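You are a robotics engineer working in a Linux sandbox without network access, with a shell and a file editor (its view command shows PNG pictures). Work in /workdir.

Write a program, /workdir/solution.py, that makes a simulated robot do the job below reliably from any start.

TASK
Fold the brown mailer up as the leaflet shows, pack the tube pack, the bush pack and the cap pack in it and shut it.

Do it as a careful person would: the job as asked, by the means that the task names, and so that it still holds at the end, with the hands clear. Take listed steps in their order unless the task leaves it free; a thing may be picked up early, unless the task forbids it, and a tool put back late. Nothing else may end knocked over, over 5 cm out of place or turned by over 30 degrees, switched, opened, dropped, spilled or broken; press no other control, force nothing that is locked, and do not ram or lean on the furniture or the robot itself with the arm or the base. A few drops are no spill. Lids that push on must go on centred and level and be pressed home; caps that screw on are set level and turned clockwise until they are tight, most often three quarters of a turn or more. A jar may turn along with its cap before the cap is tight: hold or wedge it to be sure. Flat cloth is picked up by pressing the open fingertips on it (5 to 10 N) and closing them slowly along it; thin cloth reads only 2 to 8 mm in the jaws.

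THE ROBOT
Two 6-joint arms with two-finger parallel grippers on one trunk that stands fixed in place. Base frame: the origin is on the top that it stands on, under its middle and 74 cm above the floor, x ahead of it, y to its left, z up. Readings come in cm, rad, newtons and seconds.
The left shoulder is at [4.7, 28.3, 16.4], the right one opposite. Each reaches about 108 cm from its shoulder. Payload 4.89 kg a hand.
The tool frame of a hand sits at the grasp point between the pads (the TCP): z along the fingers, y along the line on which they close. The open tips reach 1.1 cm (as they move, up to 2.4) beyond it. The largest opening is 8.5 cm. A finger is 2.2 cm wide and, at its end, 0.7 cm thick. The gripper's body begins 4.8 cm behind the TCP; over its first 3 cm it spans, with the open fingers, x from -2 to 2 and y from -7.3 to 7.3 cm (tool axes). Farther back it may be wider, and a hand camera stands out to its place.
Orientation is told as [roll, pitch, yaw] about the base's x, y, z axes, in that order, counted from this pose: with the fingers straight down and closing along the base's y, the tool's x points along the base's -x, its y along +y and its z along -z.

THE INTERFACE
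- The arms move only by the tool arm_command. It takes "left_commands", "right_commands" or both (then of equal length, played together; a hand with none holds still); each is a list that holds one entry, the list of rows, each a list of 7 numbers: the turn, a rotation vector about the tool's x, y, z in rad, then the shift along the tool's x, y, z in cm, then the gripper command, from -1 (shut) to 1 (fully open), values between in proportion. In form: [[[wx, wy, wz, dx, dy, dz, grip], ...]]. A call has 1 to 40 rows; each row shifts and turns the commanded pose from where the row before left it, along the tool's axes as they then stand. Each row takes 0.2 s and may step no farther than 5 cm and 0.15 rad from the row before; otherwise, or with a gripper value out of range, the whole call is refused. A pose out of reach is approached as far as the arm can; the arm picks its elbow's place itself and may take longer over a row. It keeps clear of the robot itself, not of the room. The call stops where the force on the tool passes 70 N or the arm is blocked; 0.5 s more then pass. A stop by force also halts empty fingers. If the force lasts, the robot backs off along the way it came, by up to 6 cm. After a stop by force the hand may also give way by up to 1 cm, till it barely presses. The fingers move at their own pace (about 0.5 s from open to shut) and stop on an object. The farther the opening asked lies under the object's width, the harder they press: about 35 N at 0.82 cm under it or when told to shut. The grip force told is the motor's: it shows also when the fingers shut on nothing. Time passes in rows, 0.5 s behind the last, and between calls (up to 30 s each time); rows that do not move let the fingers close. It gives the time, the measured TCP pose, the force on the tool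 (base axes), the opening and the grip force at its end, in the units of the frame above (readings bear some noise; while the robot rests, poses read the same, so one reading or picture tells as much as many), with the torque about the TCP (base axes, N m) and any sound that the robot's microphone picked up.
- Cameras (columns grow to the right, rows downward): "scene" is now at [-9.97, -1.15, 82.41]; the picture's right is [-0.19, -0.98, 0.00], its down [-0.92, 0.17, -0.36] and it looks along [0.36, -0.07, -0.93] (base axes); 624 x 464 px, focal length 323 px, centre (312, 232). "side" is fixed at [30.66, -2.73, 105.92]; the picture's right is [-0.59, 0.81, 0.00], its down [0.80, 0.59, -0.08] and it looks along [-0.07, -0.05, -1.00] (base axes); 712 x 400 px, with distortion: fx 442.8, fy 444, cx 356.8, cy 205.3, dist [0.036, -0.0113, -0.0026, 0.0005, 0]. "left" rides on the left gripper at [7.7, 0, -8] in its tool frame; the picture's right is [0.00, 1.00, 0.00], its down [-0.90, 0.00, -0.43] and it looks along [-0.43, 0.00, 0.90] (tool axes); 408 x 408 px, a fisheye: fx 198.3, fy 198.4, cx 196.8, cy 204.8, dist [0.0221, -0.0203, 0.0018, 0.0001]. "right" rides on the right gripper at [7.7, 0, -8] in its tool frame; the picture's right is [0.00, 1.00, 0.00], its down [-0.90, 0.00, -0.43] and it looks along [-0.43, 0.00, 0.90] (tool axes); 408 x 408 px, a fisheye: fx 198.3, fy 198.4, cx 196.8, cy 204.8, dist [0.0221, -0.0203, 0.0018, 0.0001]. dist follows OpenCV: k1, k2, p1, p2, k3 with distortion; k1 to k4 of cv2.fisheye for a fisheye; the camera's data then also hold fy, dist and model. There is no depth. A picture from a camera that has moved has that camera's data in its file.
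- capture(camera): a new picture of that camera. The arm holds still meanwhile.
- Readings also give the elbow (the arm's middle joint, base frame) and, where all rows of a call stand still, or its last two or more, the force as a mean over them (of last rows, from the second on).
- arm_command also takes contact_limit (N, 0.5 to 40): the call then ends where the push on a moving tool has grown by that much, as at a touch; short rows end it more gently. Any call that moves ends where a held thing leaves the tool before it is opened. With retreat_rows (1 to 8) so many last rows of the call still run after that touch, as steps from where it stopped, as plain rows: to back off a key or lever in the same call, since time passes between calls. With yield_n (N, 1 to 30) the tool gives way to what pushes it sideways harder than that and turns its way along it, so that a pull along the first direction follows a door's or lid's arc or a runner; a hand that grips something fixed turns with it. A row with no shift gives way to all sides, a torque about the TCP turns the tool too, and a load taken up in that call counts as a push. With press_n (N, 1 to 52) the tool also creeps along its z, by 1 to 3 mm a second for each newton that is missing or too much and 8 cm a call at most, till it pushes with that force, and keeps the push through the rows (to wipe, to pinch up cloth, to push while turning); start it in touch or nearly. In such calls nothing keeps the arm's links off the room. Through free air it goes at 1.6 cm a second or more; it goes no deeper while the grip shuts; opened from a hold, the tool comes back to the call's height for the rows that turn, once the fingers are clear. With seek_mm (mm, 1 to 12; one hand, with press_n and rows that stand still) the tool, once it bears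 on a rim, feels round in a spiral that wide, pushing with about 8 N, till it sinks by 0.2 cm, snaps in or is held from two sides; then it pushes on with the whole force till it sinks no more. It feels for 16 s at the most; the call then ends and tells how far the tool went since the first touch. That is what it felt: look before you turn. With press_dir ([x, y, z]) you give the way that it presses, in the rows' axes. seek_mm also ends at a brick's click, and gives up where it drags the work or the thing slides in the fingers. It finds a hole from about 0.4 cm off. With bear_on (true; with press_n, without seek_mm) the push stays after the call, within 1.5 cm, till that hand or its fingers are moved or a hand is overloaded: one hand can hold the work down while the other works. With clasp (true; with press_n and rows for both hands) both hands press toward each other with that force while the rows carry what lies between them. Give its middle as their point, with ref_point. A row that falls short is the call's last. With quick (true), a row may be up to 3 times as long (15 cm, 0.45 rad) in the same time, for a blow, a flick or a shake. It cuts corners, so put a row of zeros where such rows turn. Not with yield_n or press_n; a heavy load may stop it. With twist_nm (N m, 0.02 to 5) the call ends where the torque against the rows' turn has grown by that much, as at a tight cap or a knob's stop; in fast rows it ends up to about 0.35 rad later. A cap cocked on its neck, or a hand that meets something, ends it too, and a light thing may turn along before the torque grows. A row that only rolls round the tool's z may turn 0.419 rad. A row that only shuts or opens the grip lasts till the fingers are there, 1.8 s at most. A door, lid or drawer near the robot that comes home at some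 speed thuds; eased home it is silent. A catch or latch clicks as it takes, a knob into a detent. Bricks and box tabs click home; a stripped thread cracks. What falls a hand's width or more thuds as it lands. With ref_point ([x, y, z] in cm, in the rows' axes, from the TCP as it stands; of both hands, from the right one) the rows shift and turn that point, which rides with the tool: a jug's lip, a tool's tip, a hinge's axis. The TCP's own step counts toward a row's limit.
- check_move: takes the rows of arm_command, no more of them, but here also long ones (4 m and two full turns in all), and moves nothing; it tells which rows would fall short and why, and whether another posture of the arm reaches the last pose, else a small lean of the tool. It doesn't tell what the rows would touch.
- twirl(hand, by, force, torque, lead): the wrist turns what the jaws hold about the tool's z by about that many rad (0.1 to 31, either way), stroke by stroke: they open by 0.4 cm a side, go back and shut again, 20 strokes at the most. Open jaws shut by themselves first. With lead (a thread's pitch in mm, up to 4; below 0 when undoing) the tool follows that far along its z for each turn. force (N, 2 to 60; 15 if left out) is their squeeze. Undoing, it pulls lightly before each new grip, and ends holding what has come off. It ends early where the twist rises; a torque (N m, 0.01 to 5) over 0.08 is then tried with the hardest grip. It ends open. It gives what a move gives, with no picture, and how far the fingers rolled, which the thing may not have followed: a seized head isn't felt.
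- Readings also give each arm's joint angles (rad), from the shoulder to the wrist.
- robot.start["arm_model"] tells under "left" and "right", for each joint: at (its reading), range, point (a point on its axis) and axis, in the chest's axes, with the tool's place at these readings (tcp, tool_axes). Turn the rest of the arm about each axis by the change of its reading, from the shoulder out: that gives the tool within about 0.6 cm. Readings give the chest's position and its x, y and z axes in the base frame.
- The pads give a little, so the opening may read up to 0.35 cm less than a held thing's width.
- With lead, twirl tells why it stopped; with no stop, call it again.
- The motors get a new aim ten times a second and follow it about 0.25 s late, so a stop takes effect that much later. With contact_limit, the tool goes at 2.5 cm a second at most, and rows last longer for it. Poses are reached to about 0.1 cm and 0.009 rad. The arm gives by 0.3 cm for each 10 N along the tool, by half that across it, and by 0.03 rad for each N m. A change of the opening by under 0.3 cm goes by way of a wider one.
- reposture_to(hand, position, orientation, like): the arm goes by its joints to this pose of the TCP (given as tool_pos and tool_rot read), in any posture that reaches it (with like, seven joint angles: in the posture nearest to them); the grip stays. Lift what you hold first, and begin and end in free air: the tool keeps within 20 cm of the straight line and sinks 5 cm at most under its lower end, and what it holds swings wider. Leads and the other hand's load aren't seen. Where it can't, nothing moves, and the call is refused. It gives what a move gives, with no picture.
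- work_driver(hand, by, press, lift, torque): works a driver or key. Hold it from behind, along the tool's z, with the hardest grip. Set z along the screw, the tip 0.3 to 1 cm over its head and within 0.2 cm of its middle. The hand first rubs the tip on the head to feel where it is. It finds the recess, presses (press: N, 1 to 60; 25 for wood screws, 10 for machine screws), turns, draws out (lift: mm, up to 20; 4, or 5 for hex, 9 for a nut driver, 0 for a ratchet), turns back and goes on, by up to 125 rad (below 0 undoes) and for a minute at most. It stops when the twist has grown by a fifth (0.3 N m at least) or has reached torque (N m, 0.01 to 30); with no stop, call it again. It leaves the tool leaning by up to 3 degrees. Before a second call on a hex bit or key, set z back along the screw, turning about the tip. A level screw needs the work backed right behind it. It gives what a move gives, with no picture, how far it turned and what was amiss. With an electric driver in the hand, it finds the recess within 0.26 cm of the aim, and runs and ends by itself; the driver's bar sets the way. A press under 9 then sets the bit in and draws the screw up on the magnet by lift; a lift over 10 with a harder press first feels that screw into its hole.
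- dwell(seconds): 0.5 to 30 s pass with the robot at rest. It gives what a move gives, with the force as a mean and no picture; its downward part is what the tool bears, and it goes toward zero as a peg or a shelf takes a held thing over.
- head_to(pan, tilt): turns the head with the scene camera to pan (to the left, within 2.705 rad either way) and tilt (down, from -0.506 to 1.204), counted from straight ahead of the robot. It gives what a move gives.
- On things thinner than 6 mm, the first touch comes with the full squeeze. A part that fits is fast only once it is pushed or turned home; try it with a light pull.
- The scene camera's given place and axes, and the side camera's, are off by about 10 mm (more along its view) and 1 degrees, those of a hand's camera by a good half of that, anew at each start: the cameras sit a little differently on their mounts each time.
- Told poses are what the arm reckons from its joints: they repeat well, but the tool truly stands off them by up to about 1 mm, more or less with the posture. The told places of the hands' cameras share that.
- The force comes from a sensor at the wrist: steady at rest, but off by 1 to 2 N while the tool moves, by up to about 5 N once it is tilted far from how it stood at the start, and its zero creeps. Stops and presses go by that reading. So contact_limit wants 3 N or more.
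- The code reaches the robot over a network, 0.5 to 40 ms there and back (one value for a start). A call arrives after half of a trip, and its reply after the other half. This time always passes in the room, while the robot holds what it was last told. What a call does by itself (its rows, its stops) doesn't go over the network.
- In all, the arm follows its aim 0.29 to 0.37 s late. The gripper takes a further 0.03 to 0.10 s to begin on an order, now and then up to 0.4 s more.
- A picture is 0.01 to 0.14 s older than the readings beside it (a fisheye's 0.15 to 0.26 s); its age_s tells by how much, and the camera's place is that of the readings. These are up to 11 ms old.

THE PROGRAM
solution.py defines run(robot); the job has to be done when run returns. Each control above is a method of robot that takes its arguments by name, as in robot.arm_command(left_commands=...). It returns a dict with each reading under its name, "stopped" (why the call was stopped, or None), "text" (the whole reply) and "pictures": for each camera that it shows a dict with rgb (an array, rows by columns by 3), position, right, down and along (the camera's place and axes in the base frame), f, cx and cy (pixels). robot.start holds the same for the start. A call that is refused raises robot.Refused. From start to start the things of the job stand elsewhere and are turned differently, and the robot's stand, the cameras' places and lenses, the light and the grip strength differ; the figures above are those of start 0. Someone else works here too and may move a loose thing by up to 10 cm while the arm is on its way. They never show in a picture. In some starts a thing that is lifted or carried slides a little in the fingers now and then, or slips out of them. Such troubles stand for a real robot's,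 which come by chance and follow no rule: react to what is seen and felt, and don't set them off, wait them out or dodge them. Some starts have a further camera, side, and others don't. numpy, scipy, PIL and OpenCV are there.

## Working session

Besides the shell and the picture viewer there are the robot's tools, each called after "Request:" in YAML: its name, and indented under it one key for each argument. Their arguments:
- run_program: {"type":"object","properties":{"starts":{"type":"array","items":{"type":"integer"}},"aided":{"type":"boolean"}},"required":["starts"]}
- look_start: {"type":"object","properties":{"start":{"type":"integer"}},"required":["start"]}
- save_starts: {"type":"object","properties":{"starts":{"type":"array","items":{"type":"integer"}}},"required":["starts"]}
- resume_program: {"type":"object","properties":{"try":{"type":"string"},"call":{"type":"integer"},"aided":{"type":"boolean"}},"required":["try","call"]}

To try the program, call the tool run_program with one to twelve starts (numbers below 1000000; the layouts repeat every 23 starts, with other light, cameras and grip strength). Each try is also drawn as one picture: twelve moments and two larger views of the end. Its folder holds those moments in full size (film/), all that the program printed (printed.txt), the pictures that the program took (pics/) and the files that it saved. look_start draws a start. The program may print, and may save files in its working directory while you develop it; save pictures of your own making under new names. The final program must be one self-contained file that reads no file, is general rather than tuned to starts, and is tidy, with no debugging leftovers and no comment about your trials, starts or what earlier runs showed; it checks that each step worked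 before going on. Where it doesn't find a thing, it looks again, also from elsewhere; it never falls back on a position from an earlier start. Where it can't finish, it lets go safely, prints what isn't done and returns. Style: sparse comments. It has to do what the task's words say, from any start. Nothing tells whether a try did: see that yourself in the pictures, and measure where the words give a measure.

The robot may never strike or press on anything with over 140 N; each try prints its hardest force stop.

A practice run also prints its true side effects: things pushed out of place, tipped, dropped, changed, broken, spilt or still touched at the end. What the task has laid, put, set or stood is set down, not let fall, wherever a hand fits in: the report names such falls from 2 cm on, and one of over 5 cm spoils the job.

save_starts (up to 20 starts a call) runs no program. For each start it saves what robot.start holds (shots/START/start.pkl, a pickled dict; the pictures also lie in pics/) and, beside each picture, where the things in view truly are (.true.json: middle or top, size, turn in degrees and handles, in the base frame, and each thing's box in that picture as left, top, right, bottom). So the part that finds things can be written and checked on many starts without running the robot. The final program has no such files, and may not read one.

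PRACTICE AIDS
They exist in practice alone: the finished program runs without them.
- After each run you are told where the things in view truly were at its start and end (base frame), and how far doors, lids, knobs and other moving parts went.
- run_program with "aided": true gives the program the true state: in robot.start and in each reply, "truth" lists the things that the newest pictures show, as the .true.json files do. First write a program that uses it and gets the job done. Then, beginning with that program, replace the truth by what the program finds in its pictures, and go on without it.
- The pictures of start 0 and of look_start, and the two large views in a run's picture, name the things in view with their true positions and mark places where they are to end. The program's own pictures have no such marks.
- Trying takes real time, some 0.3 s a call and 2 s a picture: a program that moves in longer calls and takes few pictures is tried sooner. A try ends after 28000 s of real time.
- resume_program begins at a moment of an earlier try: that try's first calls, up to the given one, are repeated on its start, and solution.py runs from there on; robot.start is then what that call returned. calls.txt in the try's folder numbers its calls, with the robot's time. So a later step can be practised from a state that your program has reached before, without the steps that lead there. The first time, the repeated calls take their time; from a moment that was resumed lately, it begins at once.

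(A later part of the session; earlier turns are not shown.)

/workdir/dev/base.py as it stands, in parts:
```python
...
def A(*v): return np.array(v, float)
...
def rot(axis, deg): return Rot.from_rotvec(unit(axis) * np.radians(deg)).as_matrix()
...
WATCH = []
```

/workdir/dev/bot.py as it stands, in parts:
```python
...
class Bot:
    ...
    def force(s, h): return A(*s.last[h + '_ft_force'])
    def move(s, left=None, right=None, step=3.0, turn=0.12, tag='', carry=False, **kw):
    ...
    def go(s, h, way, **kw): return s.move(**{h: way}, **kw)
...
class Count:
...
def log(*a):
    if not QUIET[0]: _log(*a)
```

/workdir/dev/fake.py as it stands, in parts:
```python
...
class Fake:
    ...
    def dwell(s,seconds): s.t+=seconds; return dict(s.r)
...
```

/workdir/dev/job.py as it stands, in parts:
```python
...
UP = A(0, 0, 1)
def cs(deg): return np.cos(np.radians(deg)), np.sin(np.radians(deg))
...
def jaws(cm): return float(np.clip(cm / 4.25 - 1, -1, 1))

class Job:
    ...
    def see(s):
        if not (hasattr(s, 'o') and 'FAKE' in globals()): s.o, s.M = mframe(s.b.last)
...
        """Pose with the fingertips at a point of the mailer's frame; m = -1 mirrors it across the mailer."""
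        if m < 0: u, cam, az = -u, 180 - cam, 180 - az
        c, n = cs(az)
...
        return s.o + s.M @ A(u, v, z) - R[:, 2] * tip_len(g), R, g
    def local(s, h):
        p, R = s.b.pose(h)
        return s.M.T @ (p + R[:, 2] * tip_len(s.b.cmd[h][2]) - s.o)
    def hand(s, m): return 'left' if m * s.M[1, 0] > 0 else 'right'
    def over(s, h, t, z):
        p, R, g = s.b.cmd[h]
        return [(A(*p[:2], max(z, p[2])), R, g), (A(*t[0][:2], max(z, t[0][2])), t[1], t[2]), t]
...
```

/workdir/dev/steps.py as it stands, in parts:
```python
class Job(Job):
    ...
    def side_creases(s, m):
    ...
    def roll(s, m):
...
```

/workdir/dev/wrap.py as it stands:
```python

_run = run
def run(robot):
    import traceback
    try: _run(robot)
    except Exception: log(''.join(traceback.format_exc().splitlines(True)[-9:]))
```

```bash
cd /workdir/dev; cat job.py; cat steps.py; cat e3.py
```

```text
# ---------------------------------------------------------------- the job
from itertools import product
UP = A(0, 0, 1)
def cs(deg): return np.cos(np.radians(deg)), np.sin(np.radians(deg))
def other(h): return 'left' if h == 'right' else 'right'
def tip_len(g): return float(np.interp(g, [-1, -0.5, 0, 0.5, 1], [2.4, 2.33, 2.1, 1.7, 1.1]))
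def jaws(cm): return float(np.clip(cm / 4.25 - 1, -1, 1))

class Job:
    def __init__(s, robot):
        s.b = Bot(robot); s.see()
    def see(s):
        if not (hasattr(s, 'o') and 'FAKE' in globals()): s.o, s.M = mframe(s.b.last)
    def at(s, u, v, z, cam, az=0, lean=0, g=-1, m=1, pitch=0):
        """Pose with the fingertips at a point of the mailer's frame; m = -1 mirrors it across the mailer."""
        if m < 0: u, cam, az = -u, 180 - cam, 180 - az
        c, n = cs(az)
        R = s.M @ rot([-n, c, 0], lean) @ rot([1, 0, 0], pitch) @ rot(UP, cam) @ np.diag([1.0, -1, -1])
        return s.o + s.M @ A(u, v, z) - R[:, 2] * tip_len(g), R, g
    def local(s, h):
        p, R = s.b.pose(h)
        return s.M.T @ (p + R[:, 2] * tip_len(s.b.cmd[h][2]) - s.o)
    def hand(s, m): return 'left' if m * s.M[1, 0] > 0 else 'right'
    def over(s, h, t, z):
        p, R, g = s.b.cmd[h]
        return [(A(*p[:2], max(z, p[2])), R, g), (A(*t[0][:2], max(z, t[0][2])), t[1], t[2]), t]
    def rest(s, h): return A(36, 27 * SIDE[h], 26), R0, 1

    def edge(s, hinge, out, r, slant=0, m=1):
        """Poses of a finger's flat side on the edge of a panel, by the panel's angle and the push in cm."""
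        def E(a, push, z=0.0):
            c, n = cs(a); face = out + slant * c
            u, v = A(*hinge) + A(*cs(out)) * r * c + A(*cs(face)) * (1.1 - push + 0.2 * n)
            return s.at(u, v, z + (r - 0.008 * a) * n, face, m=m)
        return E

    def edge_lift(s, h, E, force, top):
        b = s.b
        b.go(h, [E(0, 2.2, 1)]); b.go(h, [E(0, 2.2, 0.05)] * 2, step=0.3, tag='top')
        z = s.ground = s.local(h)[2] - 0.3; push = force / 30
        b.go(h, [E(0, 2.2, 0.7), E(0, -0.8, 0.7)])
        b.go(h, [E(0, -0.8, z), E(0, push, z), E(0, push, z)], step=0.3, tag='edge')
        n = unit(E(0, 0)[0] - E(0, 1)[0])
        for _ in range(3):
            f = b.force(h) @ n
            if f > 0.7 * force: break
            push += (force - f) / 30 if f > 2 else 0.45
            b.go(h, [E(0, push, z)] * 2, step=0.3, tag='edge')
        arc = lambda a: E(a, push + 0.002 * a, z)
        b.go(h, [arc(a) for a in (*np.arange(1.5, 16, 2), *np.arange(18, top, 5), top)], tag='lift')
        return arc

    def front_first(s):
        b = s.b
        def plan(w, u, v, cam, az, lean):
            H = lambda z: s.at(u, v, z, cam, az, lean)
            T = s.edge((u, -5.9), 270, 6.5)
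            return min(min(margin(other(w), *H(0), other=T(*x)), margin(w, *T(*x))) for x in ((0, -1), (88, 0))), w, H, T
        _, w, H, T = max((plan(w, u, v, cam, az, lean) for w, u, v, cam, (az, lean) in product(SIDE, (-6, -3.5, 3.5, 6), (0, 3), (0, 180), ((0, 0), (20, 12), (160, 12)))), key=lambda x: min(x[0], 4))
        h = other(w); log('plan', w, _)
        b.move(**{h: s.over(h, H(1.2), 14), w: s.over(w, T(0, 2.2, 1.2), 14)}, step=5, turn=0.145)
        b.go(h, [H(-0.9)] * 2, step=0.3, tag='hold')
        s.edge_lift(w, T, 11, 88)
        b.move(**{w: [T(88, -3), T(88, -7.5), T(88, -7.5, 2)], h: [H(-0.9), H(-0.9), H(8)]}, tag='off')
        return w

    def drag(s, w, top=140):
        b = s.b; h = other(w); s.see()
        m = -1 if s.hand(-1) == w else 1
        G = lambda v, z, g: s.at(5, v, z - tip_len(g), 0, g=g, m=m)
        b.move(**{w: [G(-12, 11, 1), G(-8.3, 9, 1), G(-8.3, 3.2, 1)], h: s.over(h, s.rest(h), 20)}, turn=0.145)
        b.go(w, [G(-8, 3.2, 0.3), G(-7, 3.3, -0.3), G(-5.9, 3.5, -1), G(-5.9, 3.5, -1), G(-5.9, 3.6, -1)], step=0.6, tag='pinch')
        s.o = A(32, s.o[1], 0); a = G(-5.9, 3.6, -1)
        s.o, s.M = A(36.5, 0, 0), rot(UP, 90)
        H = lambda z, v=11.3: s.at(-5, v, z, 90, 100, 32, m=m)
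        b.go(w, [a, G(-5.9, 3.6, -1)], step=1.5, turn=0.06, tag='drag')
        b.go(h, s.over(h, H(1.2), 14), step=5, turn=0.145)
        b.go(h, [H(-0.1)] * 2, step=0.3, tag='hold')
        def F(a):
            lean = np.interp(a, [70, 140], [0, 30]); c, n = cs(a)
            return s.at(5, 5.9 - 11.8 * c + 1.15 * cs(lean)[1], 0.15 + 11.8 * n + 1.15 * cs(lean)[0], 0, 90, lean, m=m)
        b.go(w, [F(a) for a in range(0, 121, 5)], tag='120')
        b.go(h, [H(2, 13), s.at(-13, 19, 5, 90, 100, 25, m=m), s.at(-15, 19, 18, 90, m=m), s.at(-26, 4, 24, 90, m=m)], tag='leave')
        b.go(w, [F(a) for a in range(125, top + 1, 5)], tag='top')
        b.r.dwell(seconds=5)
        b.go(w, [F(a) for a in range(top, 79, -5)], tag='80')
        b.go(w, [F(a) for a in range(75, -1, -5)], tag='0')
        s.o = A(28, 0, 0)
        b.go(w, [G(-5.9, 3.6, -1)], step=1.5, tag='drag')
        b.go(w, [G(-7.5, 3.4, 0.3), G(-8.3, 3.2, 1), G(-8.3, 3.2, 1), G(-8.3, 10, 1)], step=2, tag='let go')
        s.see()

    def front_set(s, top=137, wait=(5, 5, 10)):
        b = s.b; w, h = s.hand(-1), s.hand(1)
        H = lambda z: s.at(5, 3, z, 0, 0, 8)
        def Q(a):
            c, n = cs(a)
            if a < 90: return s.at(-7, -6.6 - 6.4 * c - 0.15 * n, max(0.5, 6.5 * n - 1.8), 180)
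            return s.at(-7, -6.4 - 5 * c - 0.15 * n, 0.15 + 5 * n - 0.15 * c, 180)
        b.move(**{h: s.over(h, H(1.2), 14), w: s.over(w, Q(15), 12)}, step=5, turn=0.145)
        b.go(h, [H(-0.4)] * 2, step=0.3)
        for t in wait:
            b.go(w, [Q(a) for a in np.arange(40, top, 10)] + [Q(top + 4)] * 2, tag='over')
            b.r.dwell(seconds=t)
            b.go(w, [Q(a) for a in np.arange(top, 49, -12)] + [Q(50)] * 2, tag='back')
        b.move(**{w: [s.at(-7, -12, 10, 180)], h: [H(10)]})

    def back_wall(s, wait=(5,)):
        b = s.b; w, h = s.hand(1), s.hand(-1); s.see()
        H = lambda z: s.at(6, 2, z, 270, 270, 15)
        E = s.edge((12, 5.9), 90, 16.35, -19)
        b.move(**{h: s.over(h, H(1.2), 14), w: s.over(w, E(0, 2.2, 1.2), 18)}, step=5, turn=0.145)
        b.go(h, [H(-0.7)] * 2, step=0.3, tag='hold')
        arc = s.edge_lift(w, E, 9, 30)
        if not 'FAKE' in globals(): assert truth(b.last)['back wall']['now'] > 10
        b.go(w, [arc(a) for a in range(35, 61, 5)], tag='60')
        b.go(w, [arc(a) for a in range(65, 96, 5)], tag='95')
        T = lambda d, z: s.at(12.3, 7 + d, z, 90)
        b.go(w, [T(17.5 * cs(a)[0], 15 * cs(a)[1]) for a in range(85, 29, -8)], tag='back')
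        H2 = lambda z: s.at(-20, 0, z, 270, g=0.7)
        b.go(h, [H(12), H2(12), H2(1.2)], step=5, turn=0.145)
        b.go(h, [H2(-0.6)] * 2, step=0.3)
        Q = lambda a: T(16.5 * cs(a)[0] + 0.2, 15 * cs(a)[1]) if a < 90 else T(15 * cs(a)[0] + 0.15, 15 * cs(a)[1] + 0.3)
        for t in wait:
            b.go(w, [Q(a) for a in range(45, 151, 7)] + [Q(150)], tag='over')
            if t: b.r.dwell(seconds=t)
            b.go(w, [Q(a) for a in range(143, 49, -7)], tag='back')
        b.go(h, [s.at(-20, 0, 10, 270, g=1)])

class Job(Job):
    def hold_flap(s, m, also=None):
        """The hand on side m pins the flat side flap with two fingertips."""
        h = s.hand(m); H = lambda z: s.at(16.3, 0, z, 270, g=0.6, m=m)
        ways = {h: s.over(h, H(1.2), 16)}
        if also: ways[other(h)] = s.over(other(h), also, 16)
        s.b.move(**ways, step=5, turn=0.145)
        s.b.go(h, [H(-0.9)] * 2, step=0.3, tag='hold')
        return [H(0.3), s.at(16.3, 0, 0.8, 270, g=0.75, m=m), s.at(16.3, 0, 12, 270, g=0.75, m=m)]

    def front_push(s, a, m):
        c, n = cs(a)
        if a < 90: return s.at(3, -6.6 - 6.4 * c - 0.15 * n, max(0.5, 6.5 * n - 1.8), 0, m=m)
        return s.at(3, -6.4 - 5 * c - 0.15 * n, 0.15 + 5 * n - 0.15 * c, 0, m=m)

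    def front_set(s, m, top=156):
        b = s.b; w = s.hand(m); Q = lambda a: s.front_push(a, m)
        b.go(w, [Q(a) for a in np.arange(40, top, 10)] + [Q(top + 4)] * 2, tag='over')
        b.r.dwell(seconds=5)
        b.go(w, [Q(a) for a in np.arange(top, 59, -12)] + [Q(60)] * 2, tag='back')

    def front_ear(s, m, top=152):
        b = s.b; w = s.hand(m)
        def P(e, gap, z=2.8, r=4.2, dv=0):
            c, n = cs(e)
            return s.at(10 + r * c, -5.9 + r * n + dv, z, e + turn, g=jaws(gap), m=m)
        turn = 0 if s.M[1, 0] > 0 else 180
        b.go(w, s.over(w, P(0, 5, 8.5, dv=-1), 9) + [P(0, 5, dv=-1), P(0, 2.5, dv=-0.5), P(0, 0.5), P(0, 0.5)], step=4, turn=0.145, tag='pinch')
        b.go(w, [P(e, 0.5) for e in np.arange(8, 91, 8)], turn=0.145, tag='90')
        b.go(w, [P(e, 0.5) for e in np.arange(96, top + 1, 8)], turn=0.145, tag='top')
        b.r.dwell(seconds=4)
        b.go(w, [P(e, 0.5) for e in np.arange(top, 87, -8)] + [P(88, 2), P(88, 2), P(88, 2, 9)], turn=0.145, tag='off')

    def back_ear(s, m, top=130):
        b = s.b; w = s.hand(m)
        def P(e, r=4.2, up=0):
            c, n = cs(e); gap = np.interp(e, [0, 90, 130], [8.5, 4.5, 2.5])
            v = 6.05 - r * n + np.interp(e, [60, 110], [0, 0.4])
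            return s.at(11.1 + r * c + 0.15 * n, v - gap / 2, np.interp(e, [30, 90], [1.1, 1.8]) + up, 0, np.interp(e, [80, 130], [0, -50]), 12, g=jaws(gap), m=m)
        S = lambda u, v, z: s.at(u, v - 4.25, z, 0, 0, 12, g=1, m=m)
        b.go(w, s.over(w, S(17.5, 7, 9), 12) + [S(16.5, 9.3, 4), S(15.3, 9.3, 1.5)], step=4, turn=0.145, tag='behind')
        b.go(w, [P(e) for e in range(0, 46, 15)], step=1.5, tag='45')
        b.go(w, [P(e) for e in range(60, 91, 15)], step=1.5, tag='90')
        b.go(w, [P(e) for e in range(100, top + 1, 15)] + [P(top)], step=2, tag='top')
        b.r.dwell(seconds=3)
        b.go(w, [P(e) for e in range(top - 15, 59, -18)] + [s.at(16, -0.5, 3, 0, g=jaws(4), m=m), s.at(16, -1.5, 10, 0, g=jaws(4), m=m)], step=2, tag='off')

    def side_creases(s, m):
        b = s.b; w = s.hand(m)
        E = s.edge((16.83, 0), 0, 6.87, m=m)
        b.go(w, s.over(w, E(0, 2.2, 1.2), 10), step=5, turn=0.145)
        arc = s.edge_lift(w, E, 13, 88)
        def Q(a, r=4.8):
            c, n = cs(a)
            return s.at(18.2 + r * c + 0.15 * n, 0, 0.15 + r * n - 0.15 * c, 0, m=m)
        b.go(w, [s.at(19.5, 0, 6, 0, m=m)] + [Q(a) for a in range(90, 146, 11)] + [Q(150)] * 2, step=2, tag='over')
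        s.side_up(m)
    def side_up(s, m):
        b = s.b; w = s.hand(m)
        E = s.edge((10.33, 0), 0, 7.33, m=m); z = s.ground
        b.go(w, [s.at(16, 0, 5, 0, m=m), s.at(19, 0, 5, 0, m=m), s.at(23.2, 0, 4.5, 0, m=m), s.at(23.2, 0, 1, 0, m=m), E(0, -1, z + 0.5)], step=2, tag='back')
        b.go(w, [E(0, -0.8, z), E(0, 0.3, z), E(0, 0.3, z)], step=0.3, tag='edge')
        b.go(w, [E(a, 0.3 + 0.002 * a, z) for a in (*np.arange(1.5, 16, 2), *np.arange(18, 46, 5))], tag='lift')
        b.go(w, [E(a, 0.3 + 0.002 * a, z) for a in np.arange(48, 89, 5)], tag='lift')
        b.go(w, [E(88, -2), E(88, -7), E(88, -7, 5)], tag='off')

    def hold_lid(s, m):
        b = s.b; h = s.hand(m)
        L = lambda v, z, gap=8.5: s.at(4.5, v - gap / 2, z, 0, g=jaws(gap), m=m)
        b.go(h, s.over(h, L(21.5, 23), 27) + [L(21.5, 17.5)], step=5, turn=0.145)
        b.go(h, [L(17, 17.5), L(13, 19.5), L(6.5, 20.5), L(6.5, 20.5, 6), L(6.5, 20.5, 3.5), L(6.5, 20.5, 1.5), L(6.35, 20.5, 0), L(6.35, 20.5, 0)], step=2, tag='upright')
        b.go(h, [L(6.35, 20.25, 0)] * 2, tag='press')
        return [L(6.35, 20.5, 0), L(8.3, 20.5, 4), L(8.3, 20.5, 4), L(8.3, 27, 4)]

    def roll(s, m):
        b = s.b; w = s.hand(m)
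        cam, pitch = (90, 25) if s.M[1, 0] > 0 else (270, 0)
        def P(u, z, lean, gap, side=1):
            c, n = cs(lean); half = side * max(gap, 1) / 2
            return s.at(u - half * c, -0.5, z + half * n + 1.0 * cs(pitch)[1], cam, 0, lean, g=jaws(gap), m=m, pitch=pitch)
        F = lambda *a: P(*a, side=-1)
        b.go(w, s.over(w, F(17.5, 13, 15, 7.5), 14) + [F(17.5, 9.3, 20, 7.5)], step=5, turn=0.145)
        b.go(w, [F(12.5, 9.3, 33, 7.5), F(11.3, 8.3, 35, 7.5), F(10.5, 7.5, 35, 7.5)], step=1.2, tag='push')
        b.go(w, [F(10.5, 7.5, 35, g) for g in (6.3, 5.1, 4.1)] + [P(12.1, 5.1, 35, 4.1), P(10.6, 5.1, 30, 4.6)], step=1, tag='up')
        b.go(w, [P(10.55, 4.9, 15, 4.2), P(10.55, 4.5, 0, 3.7)], step=1, turn=0.1, tag='down')
        b.go(w, [P(10.5, 3.8, 0, 2.9), P(10.5, 3.3, 0, 2.2)], step=0.4, tag='down')
        b.go(w, [P(10.5, 3, 0, 1.6), P(10.5, 3, 0, 1.2), P(10.5, 3, 0, 1.2)], step=0.3, tag='in')
        b.go(w, [P(10.5, 3, 0, 0)] * 3, tag='squeeze')
        b.go(w, [P(10.5, 2.3, 0, 0)] * 2, step=0.2, tag='push')
def run(robot):
    j = s = Job(Count(robot)); b = j.b; WATCH[:] = ['FW','BW','rO','rT','rI']
    if 'FAKE' in globals():
        s.o, s.M = A(27.2, -0.4, 0), rot(UP, 90); b.move(right=[s.at(-4.5,6.35,20.5,180)], left=[s.at(10,-0.5,3.4,90,pitch=25)])
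    m = 1; w = 'left'
    u = s.local(w)[0]; log('u', u)
    P = lambda v, z, pitch, gap=1.25: s.at(u, v, z, 90, g=jaws(gap), m=m, pitch=pitch)
    b.go(w, [P(-0.5, 3.4, 25), P(-0.5, 3.4, 25), P(2.8, 2.8, 38), P(2.8, 2.8, 38)], step=1.5, tag='pitch')
    for z in (2.3, 1.9, 1.5, 1.1, 0.7):
        b.go(w, [P(2.8, z, 38)] * 2, step=0.2, tag='press %s' % z)
        if b.force(w)[2] > 30: break
    b.go(w, [P(2.8, 3, 38), P(2.8, 3, 38, 3), P(2.8, 3, 38, 3)], tag='open')
    b.r.dwell(seconds=1)
    b.go(w, [P(2.8, 3, 38, 6), P(2.8, 3, 38, 6)], tag='open')
```

```bash
cd /workdir/dev; cat kin.py; cat vis.py; cat fake.py; cat last.sh
```

```text
# ---------------------------------------------------------------- arm model
SIDE = {'left': 1.0, 'right': -1.0}
LIMITS = np.array([[-2.967, 2.967], [-1.658, 1.955], [0.035, 2.862], [-1.152, 4.765], [-2.967, 2.967], [-3.054, 3.054]])

def posture(h, p, R):
    """Joint angles (elbow up) and link points for a tool pose, or None."""
    s = SIDE[h]; m = A(1, -s, 1)
    z, x = R[:, 2] * m, R[:, 0] * m
    w = p * m - 24.22 * z
    base = A(6, -42, 16.4); d = w - base
    r2 = d[0] ** 2 + d[1] ** 2 - 13.4 ** 2
    if r2 < 1: return None
    q1 = np.arctan2(d[1], d[0]) - np.arctan2(13.4, np.sqrt(r2))
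    f, n, up = A(np.cos(q1), np.sin(q1), 0), A(-np.sin(q1), np.cos(q1), 0), A(0, 0, 1)
    q5 = np.arccos(np.clip(z @ n, -1, 1))
    k = np.cross(z, n) / max(np.sin(q5), 1e-6)
    c = w - 10 * k
    a, b = (c - base) @ f, c[2] - 16.4
    cq = (a * a + b * b - 42.5 ** 2 - 39.2 ** 2) / (2 * 42.5 * 39.2)
    if abs(cq) > 1: return None
    q3 = np.arccos(cq)
    q2 = np.arctan2(a, b) - np.arctan2(39.2 * np.sin(q3), 42.5 + 39.2 * cq)
    q4 = (q2 + q3 + np.arctan2(k[2], k @ f) - 1.8 + np.pi) % (2 * np.pi) + 1.8 - np.pi
    q6 = np.arctan2(np.cross(-k, x) @ z, -k @ x)
    e = base + 42.5 * (np.sin(q2) * f + np.cos(q2) * up)
    caps = [(base - 10 * up, base + 2 * up, 6), (base + 3.8 * n, base + 15.8 * n, 6), (base + 13.8 * n, e + 13.8 * n, 5),
            (e + 2.7 * n, e + 14.7 * n, 5.5), (e + 0.7 * n, c - 12.7 * n, 3.8), (c - 14.7 * n, c - 0.7 * n, 4),
            (c - k, c + 11 * k, 4), (w - 2 * z, w + 12 * z, 4)]
    return A(q1, q2, q3, q4, q5, q6), [(u * m, v * m, r) for u, v, r in caps]

def seg_dist(a, b, c, d):
    """Distances between segments a-b and c-d (arrays that broadcast)."""
    u, v, w = b - a, d - c, a - c
    uu, vv, uv = (u * u).sum(-1) + 1e-9, (v * v).sum(-1) + 1e-9, (u * v).sum(-1)
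    uw, vw = (u * w).sum(-1), (v * w).sum(-1)
    s = np.clip((uv * vw - vv * uw) / (uu * vv - uv * uv + 1e-9), 0, 1)
    t = np.clip((uv * s + vw) / vv, 0, 1)
    s = np.clip((uv * t - uw) / uu, 0, 1)
    return np.linalg.norm(w + s[..., None] * u - t[..., None] * v, axis=-1)

def hand_caps(p, R, grip):
    g = (grip + 1) * 2.125
    L = [((0, -1.5, -12), (0, -1.5, -8), 3), ((0, 1.5, -12), (0, 1.5, -8), 3), ((7.7, 0, -10), (4, 0, -13), 2.2)]
    for s in (-1, 1):
        L += [((0, s * 4.3, -8), (0, s * (g + 1.8), -3), 1.8), ((0, s * (g + 0.3), -2), (0, s * (g + 0.3), 1.2 - 0.3 * g), 1.1)]
    return [(p + R @ A(*a), p + R @ A(*b), r) for a, b, r in L]

def gaps(U, V):
    a, b, r = (np.array(x) for x in zip(*U)); c, d, q = (np.array(x) for x in zip(*V))
    return seg_dist(a[:, None], b[:, None], c[None], d[None]) - r[:, None] - q[None]
POST = [(A(0, 0, 0), A(0, 0, 5), 4.5), (A(-7, 0, 10), A(5, 0, 10), 3), (A(-1, 0, 10), A(-14, 0, 75), 2.5)]
import numpy as np, cv2, json, glob
def load(path):
    d = json.load(open(path[:-4] + '.json')); d['rgb'] = cv2.imread(path)[:, :, ::-1].copy(); return d
def project(c, P):
    P = np.asarray(P, float) - np.asarray(c['position'])
    x, y, z = P @ np.asarray(c['right']), P @ np.asarray(c['down']), P @ np.asarray(c['along'])
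    k = c.get('dist'); m = c.get('model')
    if m == 'fisheye':
        r = np.hypot(x, y) + 1e-9; t = np.arctan2(r, z); t2 = t * t
        s = t * (1 + t2 * (k[0] + t2 * (k[1] + t2 * (k[2] + t2 * k[3])))) / r
        a, b = x * s, y * s
    else:
        z = np.maximum(z, 1e-3); a, b = x / z, y / z
        if k is not None:
            r2 = a * a + b * b; s = 1 + r2 * (k[0] + r2 * (k[1] + r2 * k[4]))
            a, b = a * s + 2 * k[2] * a * b + k[3] * (r2 + 2 * a * a), b * s + k[2] * (r2 + 2 * b * b) + 2 * k[3] * a * b
    return np.stack([c['f'] * a + c['cx'], c.get('fy', c['f']) * b + c['cy']], -1)
def ortho(c, o, ex, ey, xr, yr, res):
    u, v = np.meshgrid(np.arange(xr[0], xr[1], 1 / res), np.arange(yr[0], yr[1], 1 / res))
    P = np.asarray(o) + u[..., None] * np.asarray(ex) + v[..., None] * np.asarray(ey)
    q = project(c, P).astype(np.float32)
    return cv2.remap(c['rgb'], q[..., 0], q[..., 1], cv2.INTER_CUBIC)
def sheet(ims, n, out='/workdir/pics/m.png'):
    h = max(i.shape[0] for i in ims); w = max(i.shape[1] for i in ims)
    ims = [cv2.copyMakeBorder(i, 0, h - i.shape[0], 0, w - i.shape[1], 0) for i in ims]
    while len(ims) % n: ims.append(ims[0] * 0)
    cv2.imwrite(out, np.vstack([np.hstack(ims[i:i + n]) for i in range(0, len(ims), n)])[:, :, ::-1])
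import sys,pickle
src=open('/workdir/solution.py').read().replace("open('log.txt', 'w')","sys.stdout")
exec(src)
class Fake:
    class Refused(Exception): pass
    def __init__(s,n):
        s.start=pickle.load(open(f'/workdir/shots/{n}/start.pkl','rb')); s.t=0
        import json,glob
        T={}
        for f in glob.glob(f'/workdir/shots/{n}/pics/*.true.json'):
            for t in json.load(open(f))['things']: T[t['name']]=t
        s.start['truth']=list(T.values()); s.r=dict(s.start)
        s.P={h:[A(*s.r[h+'_tool_pos']),from_rpy(s.r[h+'_tool_rot'])] for h in SIDE}
    def arm_command(s,**k):
        n=0
        for h in SIDE:
            for row in k.get(h+'_commands',[[]])[0]:
                p,R=s.P[h]; assert np.linalg.norm(row[3:6])<=5.001 and (np.linalg.norm(row[:3])<=0.1501 or np.linalg.norm(row[:2])<1e-6 and abs(row[2])<0.419),row
                s.P[h]=[p+R@A(*row[3:6]),R@Rot.from_rotvec(row[:3]).as_matrix()]; s.r[h+'_opening']=(row[6]+1)*4.25
            n=max(n,len(k.get(h+'_commands',[[]])[0]))
            s.r[h+'_tool_pos']=list(s.P[h][0]); s.r[h+'_tool_rot']=list(to_rpy(s.P[h][1]))
        s.t+=n*0.2+0.5; s.r['text']=''; s.r['stopped']=None; s.r['clock']=s.t
        return dict(s.r)
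    def dwell(s,seconds): s.t+=seconds; return dict(s.r)
_l=_log
def _log(*a):
    if not str(a[0]).startswith('#') or len(sys.argv)>2: _l(*a)
    else: _log.last=a[:2]

FAKE=True
for n in sys.argv[1].split(','):
    f=Fake(int(n)); run(f); print('start',n,'time',round(f.t))
#!/bin/bash
cd /workdir; D=$(ls -d runs/* | tail -1); echo $D; cat $D/log.txt; cat $D/printed.txt | tail -15
```

```bash
cd /workdir; ls runs; cat runs/036_start10/log.txt | cut -c1-240; cat runs/037_start10/log.txt | cut -c1-240; ls runs/037_start10 runs/037_start10/film
```

```text
003_start20
004_start20
005_start20
006_start20
007_start22
008_start22
009_start22
010_start22
011_start22
012_start22
013_start22
014_start22
015_start22
016_start22
017_start22
018_start22
019_start22
020_start22
021_start0
022_start22
023_start22
024_start10
025_start22
026_start10
027_start10
028_start10
029_start10
030_start10
031_start10
032_start10
033_start10
034_start10
035_start10
036_start10
037_start10
#1  r e[ 0.04 -0.02  0.07] z18.67 op8.53 FL 0.5 -0.1 0.0 FR 1.1 -0.7 0.9  [27.2, -0.4, 0.2] y90.0 t0 BW=58 rFE=84 lBE=70 rBE=76 rO=42 rI=74 ?FW
#2 upright r e[ 0.   -0.02  0.03] z22.93 op0.27 FL 0.6 -0.2 0.2 FR 0.7 -1.2 0.4  [27.5, -0.6, 0.3] y90.0 t1 BW=85 LID=2 TK=2 rFE=84 lBE=70 rBE=79 rO=37 rI=74 ?FW
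#3 press r e[ 0.01 -0.02  0.11] z22.76 op0.27 FL 0.3 -0.4 0.0 FR 0.5 -0.6 1.1  [27.5, -0.6, 0.2] y90.0 t0 BW=85 LID=3 TK=2 rFE=84 lBE=70 rBE=79 rO=36 rI=74 ?FW
#4  l e[-0.01  0.06  0.05] z9.67 op7.55 FL 0.9 -1.0 1.4 FR 0.2 -1.2 0.6  [27.5, -0.6, 0.2] y90.0 t0 BW=85 LID=3 TK=2 rFE=84 lBE=70 rBE=79 rO=36 rI=74 ?FW
#5 push l e[-0.05  0.06  0.01] z6.81 op7.55 FL 0.8 0.1 1.9 FR 0.6 -1.1 0.6  [27.5, -0.6, 0.2] y90.0 t0 FW=86 BW=86 LID=2 TK=2 rFE=84 rBE=83 rO=49 rT=4 rI=106 ?
#6 up l e[0.01 0.03 0.04] z8.31 op4.59 FL 0.7 0.8 1.1 FR 0.4 -1.8 0.8  [27.5, -0.7, 0.2] y90.0 t0 FW=85 BW=86 LID=2 TK=2 rFE=89 rBE=89 rO=87 rT=2 rI=92 ?
#7 down l e[-0.    0.07  0.08] z6.96 op3.77 FL 0.7 -0.4 1.9 FR 0.9 -1.3 0.1  [27.5, -0.6, 0.2] y90.0 t0 FW=85 BW=86 LID=2 TK=2 rFE=89 rBE=89 rO=87 rT=6 rI=127 ?
   STOP stopped in row 4 (left hand): the held thing left the tool; the commanded pose is now the measured one
#9 down l e[ 0.01 -0.12  0.19] z6.02 op2.21 FL -0.3 -3.5 5.1 FR 0.0 1.7 -1.0  [27.5, -0.5, 0.2] y91.0 t0 FW=85 BW=86 TK=2 rFE=90 rBE=90 rO=90 rT=18 rI=137 ?
#10 in l e[ 0.02 -0.16  0.21] z5.77 op1.43 FL -0.6 -3.6 4.8 FR 0.8 1.9 -1.0  [27.6, -0.4, 0.2] y91.0 t0 FW=86 BW=87 TK=3 rFE=90 rBE=90 rO=90 rT=43 rI=127 ?
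#11 squeeze l e[-0.01 -0.07  0.08] z5.68 op0.92 FL 1.4 -3.3 0.5 FR 0.7 1.1 0.4  [27.5, -0.5, 0.2] y91.0 t0 FW=86 BW=87 TK=2 rFE=90 rBE=90 rO=90 rT=57 rI=123 ?
#12 push l e[-0.01 -0.07  0.75] z5.65 op0.92 SHORT r0 FL -5.5 -2.5 23.3 FR 1.2 2.7 -0.6  [27.5, -0.5, 0.2] y91.0 t0 FW=86 BW=87 TK=2 rFE=90 rBE=90 rO=90 rT=59 rI=121 ?
u 10.03746719134525
#1 pitch l e[0.09 0.05 0.08] z4.74 op1.33 FL 2.9 -3.6 0.9 FR -1.1 2.0 1.0  [26.0, -0.3, 0.2] y92.0 t0 FW=86 BW=87 LID=7 TK=-4 lFE=87 rFE=90 rBE=90 rO=90 rI=124 ?rT
#2 press 2.3 l e[0.04 0.01 0.1 ] z4.26 op1.33 FL 2.1 -3.7 2.0 FR -0.5 2.4 0.8  [26.1, -0.3, 0.2] y91.0 t0 FW=86 BW=87 LID=7 TK=-4 lFE=87 rFE=90 rBE=90 rO=90 rI=123 ?rT
#3 press 1.9 l e[ 0.06 -0.    0.21] z3.97 op1.33 FL 0.5 -5.4 7.2 FR -1.0 4.0 0.6  [26.1, -0.4, 0.2] y91.0 t0 FW=86 BW=87 LID=6 TK=-3 lFE=87 rFE=90 rBE=90 rO=90 rI=122 ?rT
#4 press 1.5 l e[ 0.09 -0.03  0.39] z3.75 op1.33 FL -1.5 -4.3 15.1 FR -0.4 4.5 -0.9  [26.1, -0.4, 0.2] y91.0 t0 FW=86 BW=90 LID=3 TK=-2 lFE=87 rFE=90 rBE=90 rO=90 rI=107 ?rT
#5 press 1.1 l e[ 0.13 -0.01  0.73] z3.69 op1.29 SHORT r2 FL -2.2 -4.8 24.4 FR -0.6 3.7 0.1  [26.1, -0.4, 0.2] y91.0 t0 FW=86 BW=90 LID=3 TK=-2 lFE=87 rFE=90 rBE=90 rO=90 rI=107 ?rT
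#6 press 0.7 l e[ 0.21 -0.03  1.04] z3.60 op1.29 SHORT r3 FL -5.1 -4.2 37.4 FR -0.5 3.6 0.9  [26.1, -0.4, 0.2] y91.0 t0 FW=86 BW=90 LID=3 TK=-2 lFE=87 rFE=90 rBE=90 rO=90 rI=106 ?rT
#7 open l e[ 0.01  0.02 -0.04] z4.72 op2.99 FL 0.9 -1.7 -0.6 FR 0.3 -0.4 0.5  [26.2, -0.5, 0.2] y91.0 t0 FW=86 BW=90 LID=2 TK=-2 lFE=87 rFE=90 rBE=90 rO=90 rI=114 ?rT
#9 open l e[0.01 0.04 0.03] z4.43 op5.98 FL 1.1 -1.3 -0.2 FR -0.1 -0.2 0.9  [26.3, -0.5, 0.2] y90.0 t0 FW=86 BW=90 LID=2 TK=-2 rFE=89 lBE=70 rBE=89 rO=88 rI=104 ?rT
runs/037_start10:
calls.txt
film
film.png
log.txt
printed.txt
solution.py

runs/037_start10/film:
00_185s.png
01_185s.png
02_196s.png
03_196s.png
04_196s.png
05_207s.png
06_207s.png
07_219s.png
08_219s.png
09_219s.png
10_224s.png
11_224s.png
```

```bash
cd /workdir/dev; cat > e3.py <<'EOF'
def run(robot):
    j = s = Job(Count(robot)); b = j.b; WATCH[:] = ['FW','BW','rO','rT','rI']
    if 'FAKE' in globals():
        s.o, s.M = A(27.2, -0.4, 0), rot(UP, 90); b.move(right=[s.at(-4.5,6.35,20.5,180)], left=[s.at(10,-0.5,3.4,90,pitch=25)])
    m = 1; w = 'left'
    u = s.local(w)[0]; log('u', u)
    P = lambda v, z, pitch, gap=1.6: s.at(u, v, z, 90, g=jaws(gap), m=m, pitch=pitch)
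    b.go(w, [P(-0.5, 3.4, 25), P(-0.5, 3.4, 25), P(3.5, 2.6, 34), P(3.5, 2.6, 34)], step=1.5, tag='pitch')
    b.go(w, [P(3.5, 2.6, 34, 0.9)] * 3, step=1.5, tag='close')
    for z in (1.7, 1.3, 0.9, 0.5):
        b.go(w, [P(3.5, z, 34, 0.9)] * 2, step=0.2, tag='press %s' % z)
        if b.force(w)[2] > 28: break
    b.go(w, [P(3.5, z, 34, 0)] * 3, tag='squeeze')
    b.go(w, [P(3.5, z, 34, 1.3)] * 3, tag='loose')
    b.go(w, [P(3.5, 3, 34, 1.3), P(3.5, 3, 34, 3), P(3.5, 3, 34, 3)], tag='open')
    b.r.dwell(seconds=1)
    b.go(w, [P(3.5, 3, 34, 6), P(3.5, 3, 34, 6)], tag='open')
EOF
./mk.sh base.py kin.py bot.py job.py steps.py e3.py wrap.py; python3 fake.py 10
```

```text
u 10.000000000000002
start 10 time 17
```

Request:
resume_program:
  try: "036_start10"
  call: 75
  aided: true

```text
start 10: the program ran to its end; ended at 232 s after 13 calls; force stops 0; side effects: mailer flap is still touched; picture: runs/038_start10/film.png
truly, at the start (base frame, cm): brown mailer middle [15.6, -1.0, 0.2], turned 70.0 degrees; tube pack middle [0.4, -27.2, 0.9], turned 123.0 degrees; brown mailer inside top [15.2, -0.9, 0.3], turned 70.0 degrees; bush pack middle [20.8, 31.3, 0.9], turned -6.0 degrees; cap pack middle [0.2, 29.1, 0.9], turned 9.0 degrees; brown mailer right front ear middle [28.4, 7.7, 0.2], turned to -0.0 degrees (shut 90.0, open 0.0); brown mailer front wall middle [24.2, -4.2, 0.2], turned to 0.0 degrees (shut 90.0, open 0.0); brown mailer right outer wall middle [20.3, 11.7, 0.2], turned to -0.0 degrees (shut 90.0, open 0.0); brown mailer right wall top middle [21.6, 15.1, 0.2], turned to 0.0 degrees (shut 90.0, open 0.0); brown mailer right inner wall middle [22.8, 18.4, 0.2], turned to 0.0 degrees (shut 90.0, open 0.0); brown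 mailer left front ear middle [19.7, -16.0, 0.2], turned to -0.0 degrees (shut 90.0, open 0.0); brown mailer right back ear middle [11.5, 14.0, 0.2], turned to 0.0 degrees (shut 90.0, open 0.0)
truly, at the end (base frame, cm): brown mailer middle [26.2, -0.5, 0.2], turned 91.0 degrees; tube pack middle [0.4, -27.2, 0.9], turned 123.0 degrees; brown mailer inside top [25.8, -0.5, 0.3], turned 91.0 degrees; bush pack middle [20.8, 31.3, 0.9], turned -6.0 degrees; cap pack middle [0.2, 29.1, 0.9], turned 9.0 degrees; brown mailer right inner wall middle [26.1, 9.1, 3.5], turned to 91.0 degrees (shut 90.0, open 0.0); brown mailer right outer wall middle [26.1, 9.8, 3.4], turned to 89.6 degrees (shut 90.0, open 0.0); brown mailer right wall top middle [26.1, 9.5, 6.7], turned to 88.4 degrees (shut 90.0, open 0.0); brown mailer tuck flap middle [20.7, -0.6, 21.0], turned to -1.3 degrees (shut 90.0, open 0.0); brown mailer right lid wing middle [20.4, 11.0, 12.4], turned to 0.6 degrees (shut 90.0, open 0.0); brown mailer back wall middle [20.3, -0.6, 3.4], turned to 90.2 degrees (shut 90.0, open 0.0); brown mailer lid middle [20.5, -0.6, 12.4], turned to 1.4 degrees (shut 90.0, open 0.0); brown mailer front wall middle [32.4, -0.4, 3.4], turned to 85.9 degrees (shut 90.0, open 0.0); brown mailer left lid wing middle [20.7, -12.2, 12.5], turned to 0.2 degrees (shut 90.0, open 0.0); brown mailer left back ear middle [23.0, -11.5, 3.3], turned to 69.9 degrees (shut 90.0, open 0.0); brown mailer left front ear middle [29.9, -10.6, 3.5], turned to 87.0 degrees (shut 90.0, open 0.0)
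truly, parts that move: brown mailer right front ear turns from 90 (shut) to 0 (open) degrees: -0 at the start, -0 to -0 on the way, -0 at the end; brown mailer front wall turns from 90 (shut) to 0 (open) degrees: 0 at the start, 0 to 85.9 on the way, 85.9 at the end; brown mailer right outer wall turns from 90 (shut) to 0 (open) degrees: -0 at the start, -0 to 90.5 on the way, 89.6 at the end; brown mailer right wall top turns from 90 (shut) to 0 (open) degrees: 0 at the start, 0 to 89.5 on the way, 88.4 at the end; brown mailer right inner wall turns from 90 (shut) to 0 (open) degrees: 0 at the start, 0 to 125.1 on the way, 91 at the end; brown mailer left front ear turns from 90 (shut) to 0 (open) degrees: -0 at the start, -0 to 87.1 on the way, 87 at the end; brown mailer right back ear turns from 90 (shut) to 0 (open) degrees: 0 at the start, 0 to 0 on the way, 0 at the end; brown mailer tuck flap turns from 90 (shut) to 0 (open) degrees: 2.5 at the start, -4.1 to 2.5 on the way, -1.3 at the end
```

```bash
cd /workdir/dev; ./last.sh | cut -c1-260
```

```text
runs/038_start10
u 10.03746719134525
#1 pitch l e[0.08 0.05 0.04] z4.59 op1.63 FL 2.3 -3.5 1.0 FR -1.2 2.1 1.2  [25.9, -0.3, 0.2] y92.0 t0 FW=86 BW=87 LID=7 TK=-4 lFE=87 lBE=70 rO=90 rT=48 rI=125 ?
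   STOP stopped in row 3 (left hand): the held thing left the tool; the commanded pose is now the measured one
#3 close l e[-0.03 -0.01 -0.08] z4.49 op1.09 FL 1.9 0.7 -0.1 FR 0.1 -1.8 1.8  [25.9, -0.4, 0.2] y91.0 t0 FW=86 BW=90 LID=3 TK=-3 lFE=87 lBE=70 rO=90 rT=56 rI=121 ?
#4 press 1.7 l e[ 0.05 -0.03  0.17] z3.84 op0.99 FL 2.0 0.0 4.7 FR -0.2 -1.2 0.1  [25.9, -0.5, 0.2] y91.0 t0 FW=86 BW=90 LID=3 TK=-3 lFE=87 lBE=70 rO=90 rT=58 rI=120 ?
#5 press 1.3 l e[0.05 0.   0.38] z3.65 op0.95 FL -0.2 0.2 13.5 FR 0.0 -0.9 0.3  [25.9, -0.5, 0.2] y91.0 t0 FW=86 BW=90 LID=3 TK=-3 lFE=87 lBE=70 rO=90 rT=60 rI=119 ?
#6 press 0.9 l e[ 0.07 -0.02  0.52] z3.39 op0.95 FL -2.4 0.6 19.6 FR -0.2 -0.9 0.2  [25.9, -0.5, 0.2] y91.0 t0 FW=86 BW=90 LID=3 TK=-3 lFE=87 lBE=70 rO=90 rT=80 rI=100 ? heard: click, click
   STOP stopped in row 3 (left hand): the held thing left the tool; the commanded pose is now the measured one
#8 press 0.5 l e[ 0.1  -0.04  0.82] z3.29 op0.95 SHORT r1 FL -2.8 0.7 28.5 FR -0.2 -1.1 2.2  [25.9, -0.5, 0.2] y91.0 t0 FW=86 BW=90 LID=3 TK=-3 lFE=87 lBE=70 rO=90 rT=86 rI=94 ?
#9 squeeze l e[ 0.08 -0.06  0.78] z3.27 op0.92 SHORT r1 FL 1.8 -1.2 36.2 FR -2.0 -4.9 7.5  [26.0, -0.6, 0.2] y91.0 t0 FW=86 BW=90 LID=3 TK=-2 lFE=87 lBE=70 rO=90 rT=87 rI=94 ?
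#10 loose l e[ 0.14 -0.07  0.8 ] z3.25 op1.33 SHORT r1 FL -3.9 -0.9 28.0 FR -0.2 -1.6 0.7  [26.0, -0.5, 0.2] y91.0 t0 FW=86 BW=90 LID=3 TK=-2 lFE=87 lBE=70 rO=90 rT=90 rI=91 ?
#11 open l e[ 0.    0.01 -0.02] z4.83 op2.99 FL 0.3 -1.1 -0.2 FR 0.5 -0.5 0.1  [26.2, -0.5, 0.2] y91.0 t0 FW=86 BW=90 LID=2 TK=-2 lFE=87 lBE=70 rO=90 rT=88 rI=91 ?
#13 open l e[ 0.03 -0.05  0.04] z4.51 op5.98 FL 1.2 -0.6 0.0 FR 0.6 -0.8 0.8  [26.2, -0.5, 0.2] y91.0 t0 FW=86 BW=90 lFE=87 lBE=70 rO=90 rT=88 rI=91 ?
```

```bash
cd /workdir/dev; python3 - <<'EOF'
import re
s=open('steps.py').read()
i=s.index('    def roll(s, m):')
s=s[:i]+'''    def roll(s, m):
        b = s.b; w = s.hand(m)
        cam, pitch = 90, 33
        def P(u, z, lean, gap, side=1, v=2.5):
            c, n = cs(lean); half = side * max(gap, 1) / 2
            return s.at(u - half * c, v, z + half * n + 0.9, cam, 0, lean, g=jaws(gap), m=m, pitch=pitch)
        F = lambda *a: P(*a, side=-1)
        b.go(w, s.over(w, F(17.5, 13, 15, 7.5), 14) + [F(17.5, 9.3, 20, 7.5)], step=5, turn=0.145)
        b.go(w, [F(12.5, 9.3, 33, 7.5), F(11.3, 8.3, 35, 7.5), F(10.5, 7.5, 35, 7.5)], step=1.2, tag='push')
        b.go(w, [F(10.5, 7.5, 35, g) for g in (6.3, 5.1, 4.1)] + [P(12.1, 5.1, 35, 4.1), P(10.6, 5.1, 30, 4.6)], step=1, tag='up')
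        b.go(w, [P(10.55, 4.9, 15, 4.2), P(10.55, 4.5, 0, 3.7)], step=1, turn=0.1, tag='down')
        b.go(w, [P(10.5, 3.8, 0, 2.9), P(10.5, 3.3, 0, 2.2)], step=0.4, tag='down')
        b.go(w, [P(10.5, 2.5, 0, 1.6), P(10.5, 1.7, 0, 1.6), P(10.5, 1.7, 0, 0.9), P(10.5, 1.7, 0, 0.9)], step=0.4, tag='in')
        for z in (0.5, 0, -0.4):
            b.go(w, [P(10.5, z, 0, 0.9)] * 2, step=0.2, tag='press %s' % z)
            if 'click' in b.last['text']: break
        b.go(w, [P(10.5, 1.7, 0, 0.9), P(10.5, 1.7, 0, 2.5), P(10.5, 1.7, 0, 2.5)], tag='open')
'''
open('steps.py','w').write(s)
EOF
cat > e3.py <<'EOF'
def run(robot):
    j = s = Job(Count(robot)); b = j.b; WATCH[:] = ['FW','BW','lO','lT','lI','lBE','lFE']
    if 'FAKE' in globals():
        s.o, s.M = A(26.2, -0.4, 0), rot(UP, 90); b.move(right=[s.at(-4.5,6.35,20.5,180)], left=[s.at(10,3.5,3,90,pitch=34)])
    L = lambda v, z, gap=8.5: s.at(4.5, v - gap / 2, z, 0, g=jaws(gap), m=-1)
    b.go('right', [L(8.3, 20.5, 4), L(8.3, 20.5, 4), L(8.3, 27, 4), s.at(-20, 0, 27, 180)], tag='lid off')
    W = lambda g: s.at(10, 0, 3, 90, g=g, pitch=20)
    b.go('left', [W(0), W(-0.5), W(-1), W(-1)], tag='pinch')
    s.see()
    s.side_creases(-1)
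    s.see()
    s.roll(-1)
EOF
./mk.sh base.py kin.py bot.py job.py steps.py e3.py wrap.py; python3 fake.py 10
```

```text
   margin edge right 4 11 {'lim': 1.3, 'sing': 25.4, 'wrist': 0.1, 'hand': 7.3, 'fore': 8.1, 'post': 17.1, 'table': 6.7, 'other': 25.7}
start 10 time 56
```

```bash
cd /workdir/dev; python3 - <<'EOF'
s=open('e3.py').read()
s=s.replace("    s.see()\n    s.side_creases(-1)","    s.o = A(29.5, 0, 0); s.M = rot(UP, 90); b.go('left', [W(-1)], step=1, tag='drag')\n    s.see()\n    s.side_creases(-1)")
open('e3.py','w').write(s)
EOF
./mk.sh base.py kin.py bot.py job.py steps.py e3.py wrap.py; python3 fake.py 10; tail -3 ../runs/038_start10/calls.txt
```

```text
start 10 time 58
86 229.6 s arm_command
87 231.1 s dwell
88 232.1 s arm_command
```

Request:
resume_program:
  try: "038_start10"
  call: 88
  aided: true

```text
start 10: the program ran to its end; ended at 290 s after 27 calls; force stops 0; side effects: mailer right side is still touched; mailer right inner is still touched; picture: runs/039_start10/film.png
truly, at the start (base frame, cm): brown mailer middle [15.6, -1.0, 0.2], turned 70.0 degrees; tube pack middle [0.4, -27.2, 0.9], turned 123.0 degrees; brown mailer inside top [15.2, -0.9, 0.3], turned 70.0 degrees; bush pack middle [20.8, 31.3, 0.9], turned -6.0 degrees; cap pack middle [0.2, 29.1, 0.9], turned 9.0 degrees; brown mailer right front ear middle [28.4, 7.7, 0.2], turned to -0.0 degrees (shut 90.0, open 0.0); brown mailer front wall middle [24.2, -4.2, 0.2], turned to 0.0 degrees (shut 90.0, open 0.0); brown mailer right outer wall middle [20.3, 11.7, 0.2], turned to -0.0 degrees (shut 90.0, open 0.0); brown mailer right wall top middle [21.6, 15.1, 0.2], turned to 0.0 degrees (shut 90.0, open 0.0); brown mailer right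 inner wall middle [22.8, 18.4, 0.2], turned to 0.0 degrees (shut 90.0, open 0.0); brown mailer left front ear middle [19.7, -16.0, 0.2], turned to -0.0 degrees (shut 90.0, open 0.0); brown mailer right back ear middle [11.5, 14.0, 0.2], turned to 0.0 degrees (shut 90.0, open 0.0)
truly, at the end (base frame, cm): brown mailer middle [29.5, 0.1, 0.2], turned 90.0 degrees; tube pack middle [0.4, -27.2, 0.9], turned 123.0 degrees; brown mailer inside top [29.1, 0.1, 0.3], turned 90.0 degrees; bush pack middle [20.8, 31.3, 0.9], turned -6.0 degrees; cap pack middle [0.2, 29.1, 0.9], turned 9.0 degrees; brown mailer left inner wall middle [29.5, -9.6, 3.5], turned to 95.8 degrees (shut 90.0, open 0.0); brown mailer right wall top middle [29.6, 10.0, 6.7], turned to 86.9 degrees (shut 90.0, open 0.0); brown mailer right inner wall middle [29.6, 9.7, 3.5], turned to 93.5 degrees (shut 90.0, open 0.0); brown mailer right outer wall middle [29.6, 10.4, 3.4], turned to 90.0 degrees (shut 90.0, open 0.0); brown mailer left outer wall middle [29.5, -10.3, 3.4], turned to 89.6 degrees (shut 90.0, open 0.0); brown mailer left wall top middle [29.5, -10.0, 6.7], turned to 83.6 degrees (shut 90.0, open 0.0); brown mailer left back ear middle [25.9, -10.0, 3.5], turned to 89.5 degrees (shut 90.0, open 0.0); brown mailer right front ear middle [33.1, 10.1, 3.5], turned to 89.6 degrees (shut 90.0, open 0.0); brown mailer right back ear middle [26.0, 10.1, 3.5], turned to 89.6 degrees (shut 90.0, open 0.0); brown mailer left front ear middle [33.0, -10.0, 3.5], turned to 89.5 degrees (shut 90.0, open 0.0); brown mailer left lid wing middle [22.6, -11.5, 12.4], turned to 6.8 degrees (shut 90.0, open 0.0)
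truly, parts that move: brown mailer right front ear turns from 90 (shut) to 0 (open) degrees: -0 at the start, -0 to 89.6 on the way, 89.6 at the end; brown mailer front wall turns from 90 (shut) to 0 (open) degrees: 0 at the start, 0 to 85.9 on the way, 85.8 at the end; brown mailer right outer wall turns from 90 (shut) to 0 (open) degrees: -0 at the start, -0 to 90.5 on the way, 90 at the end; brown mailer right wall top turns from 90 (shut) to 0 (open) degrees: 0 at the start, 0 to 89.5 on the way, 86.9 at the end; brown mailer right inner wall turns from 90 (shut) to 0 (open) degrees: 0 at the start, 0 to 125.1 on the way, 93.5 at the end; brown mailer left front ear turns from 90 (shut) to 0 (open) degrees: -0 at the start, -0 to 90.1 on the way, 89.5 at the end; brown mailer right back ear turns from 90 (shut) to 0 (open) degrees: 0 at the start, 0 to 89.6 on the way, 89.6 at the end; brown mailer tuck flap turns from 90 (shut) to 0 (open) degrees: 2.5 at the start, -4.1 to 2.5 on the way, -1.3 at the end
```

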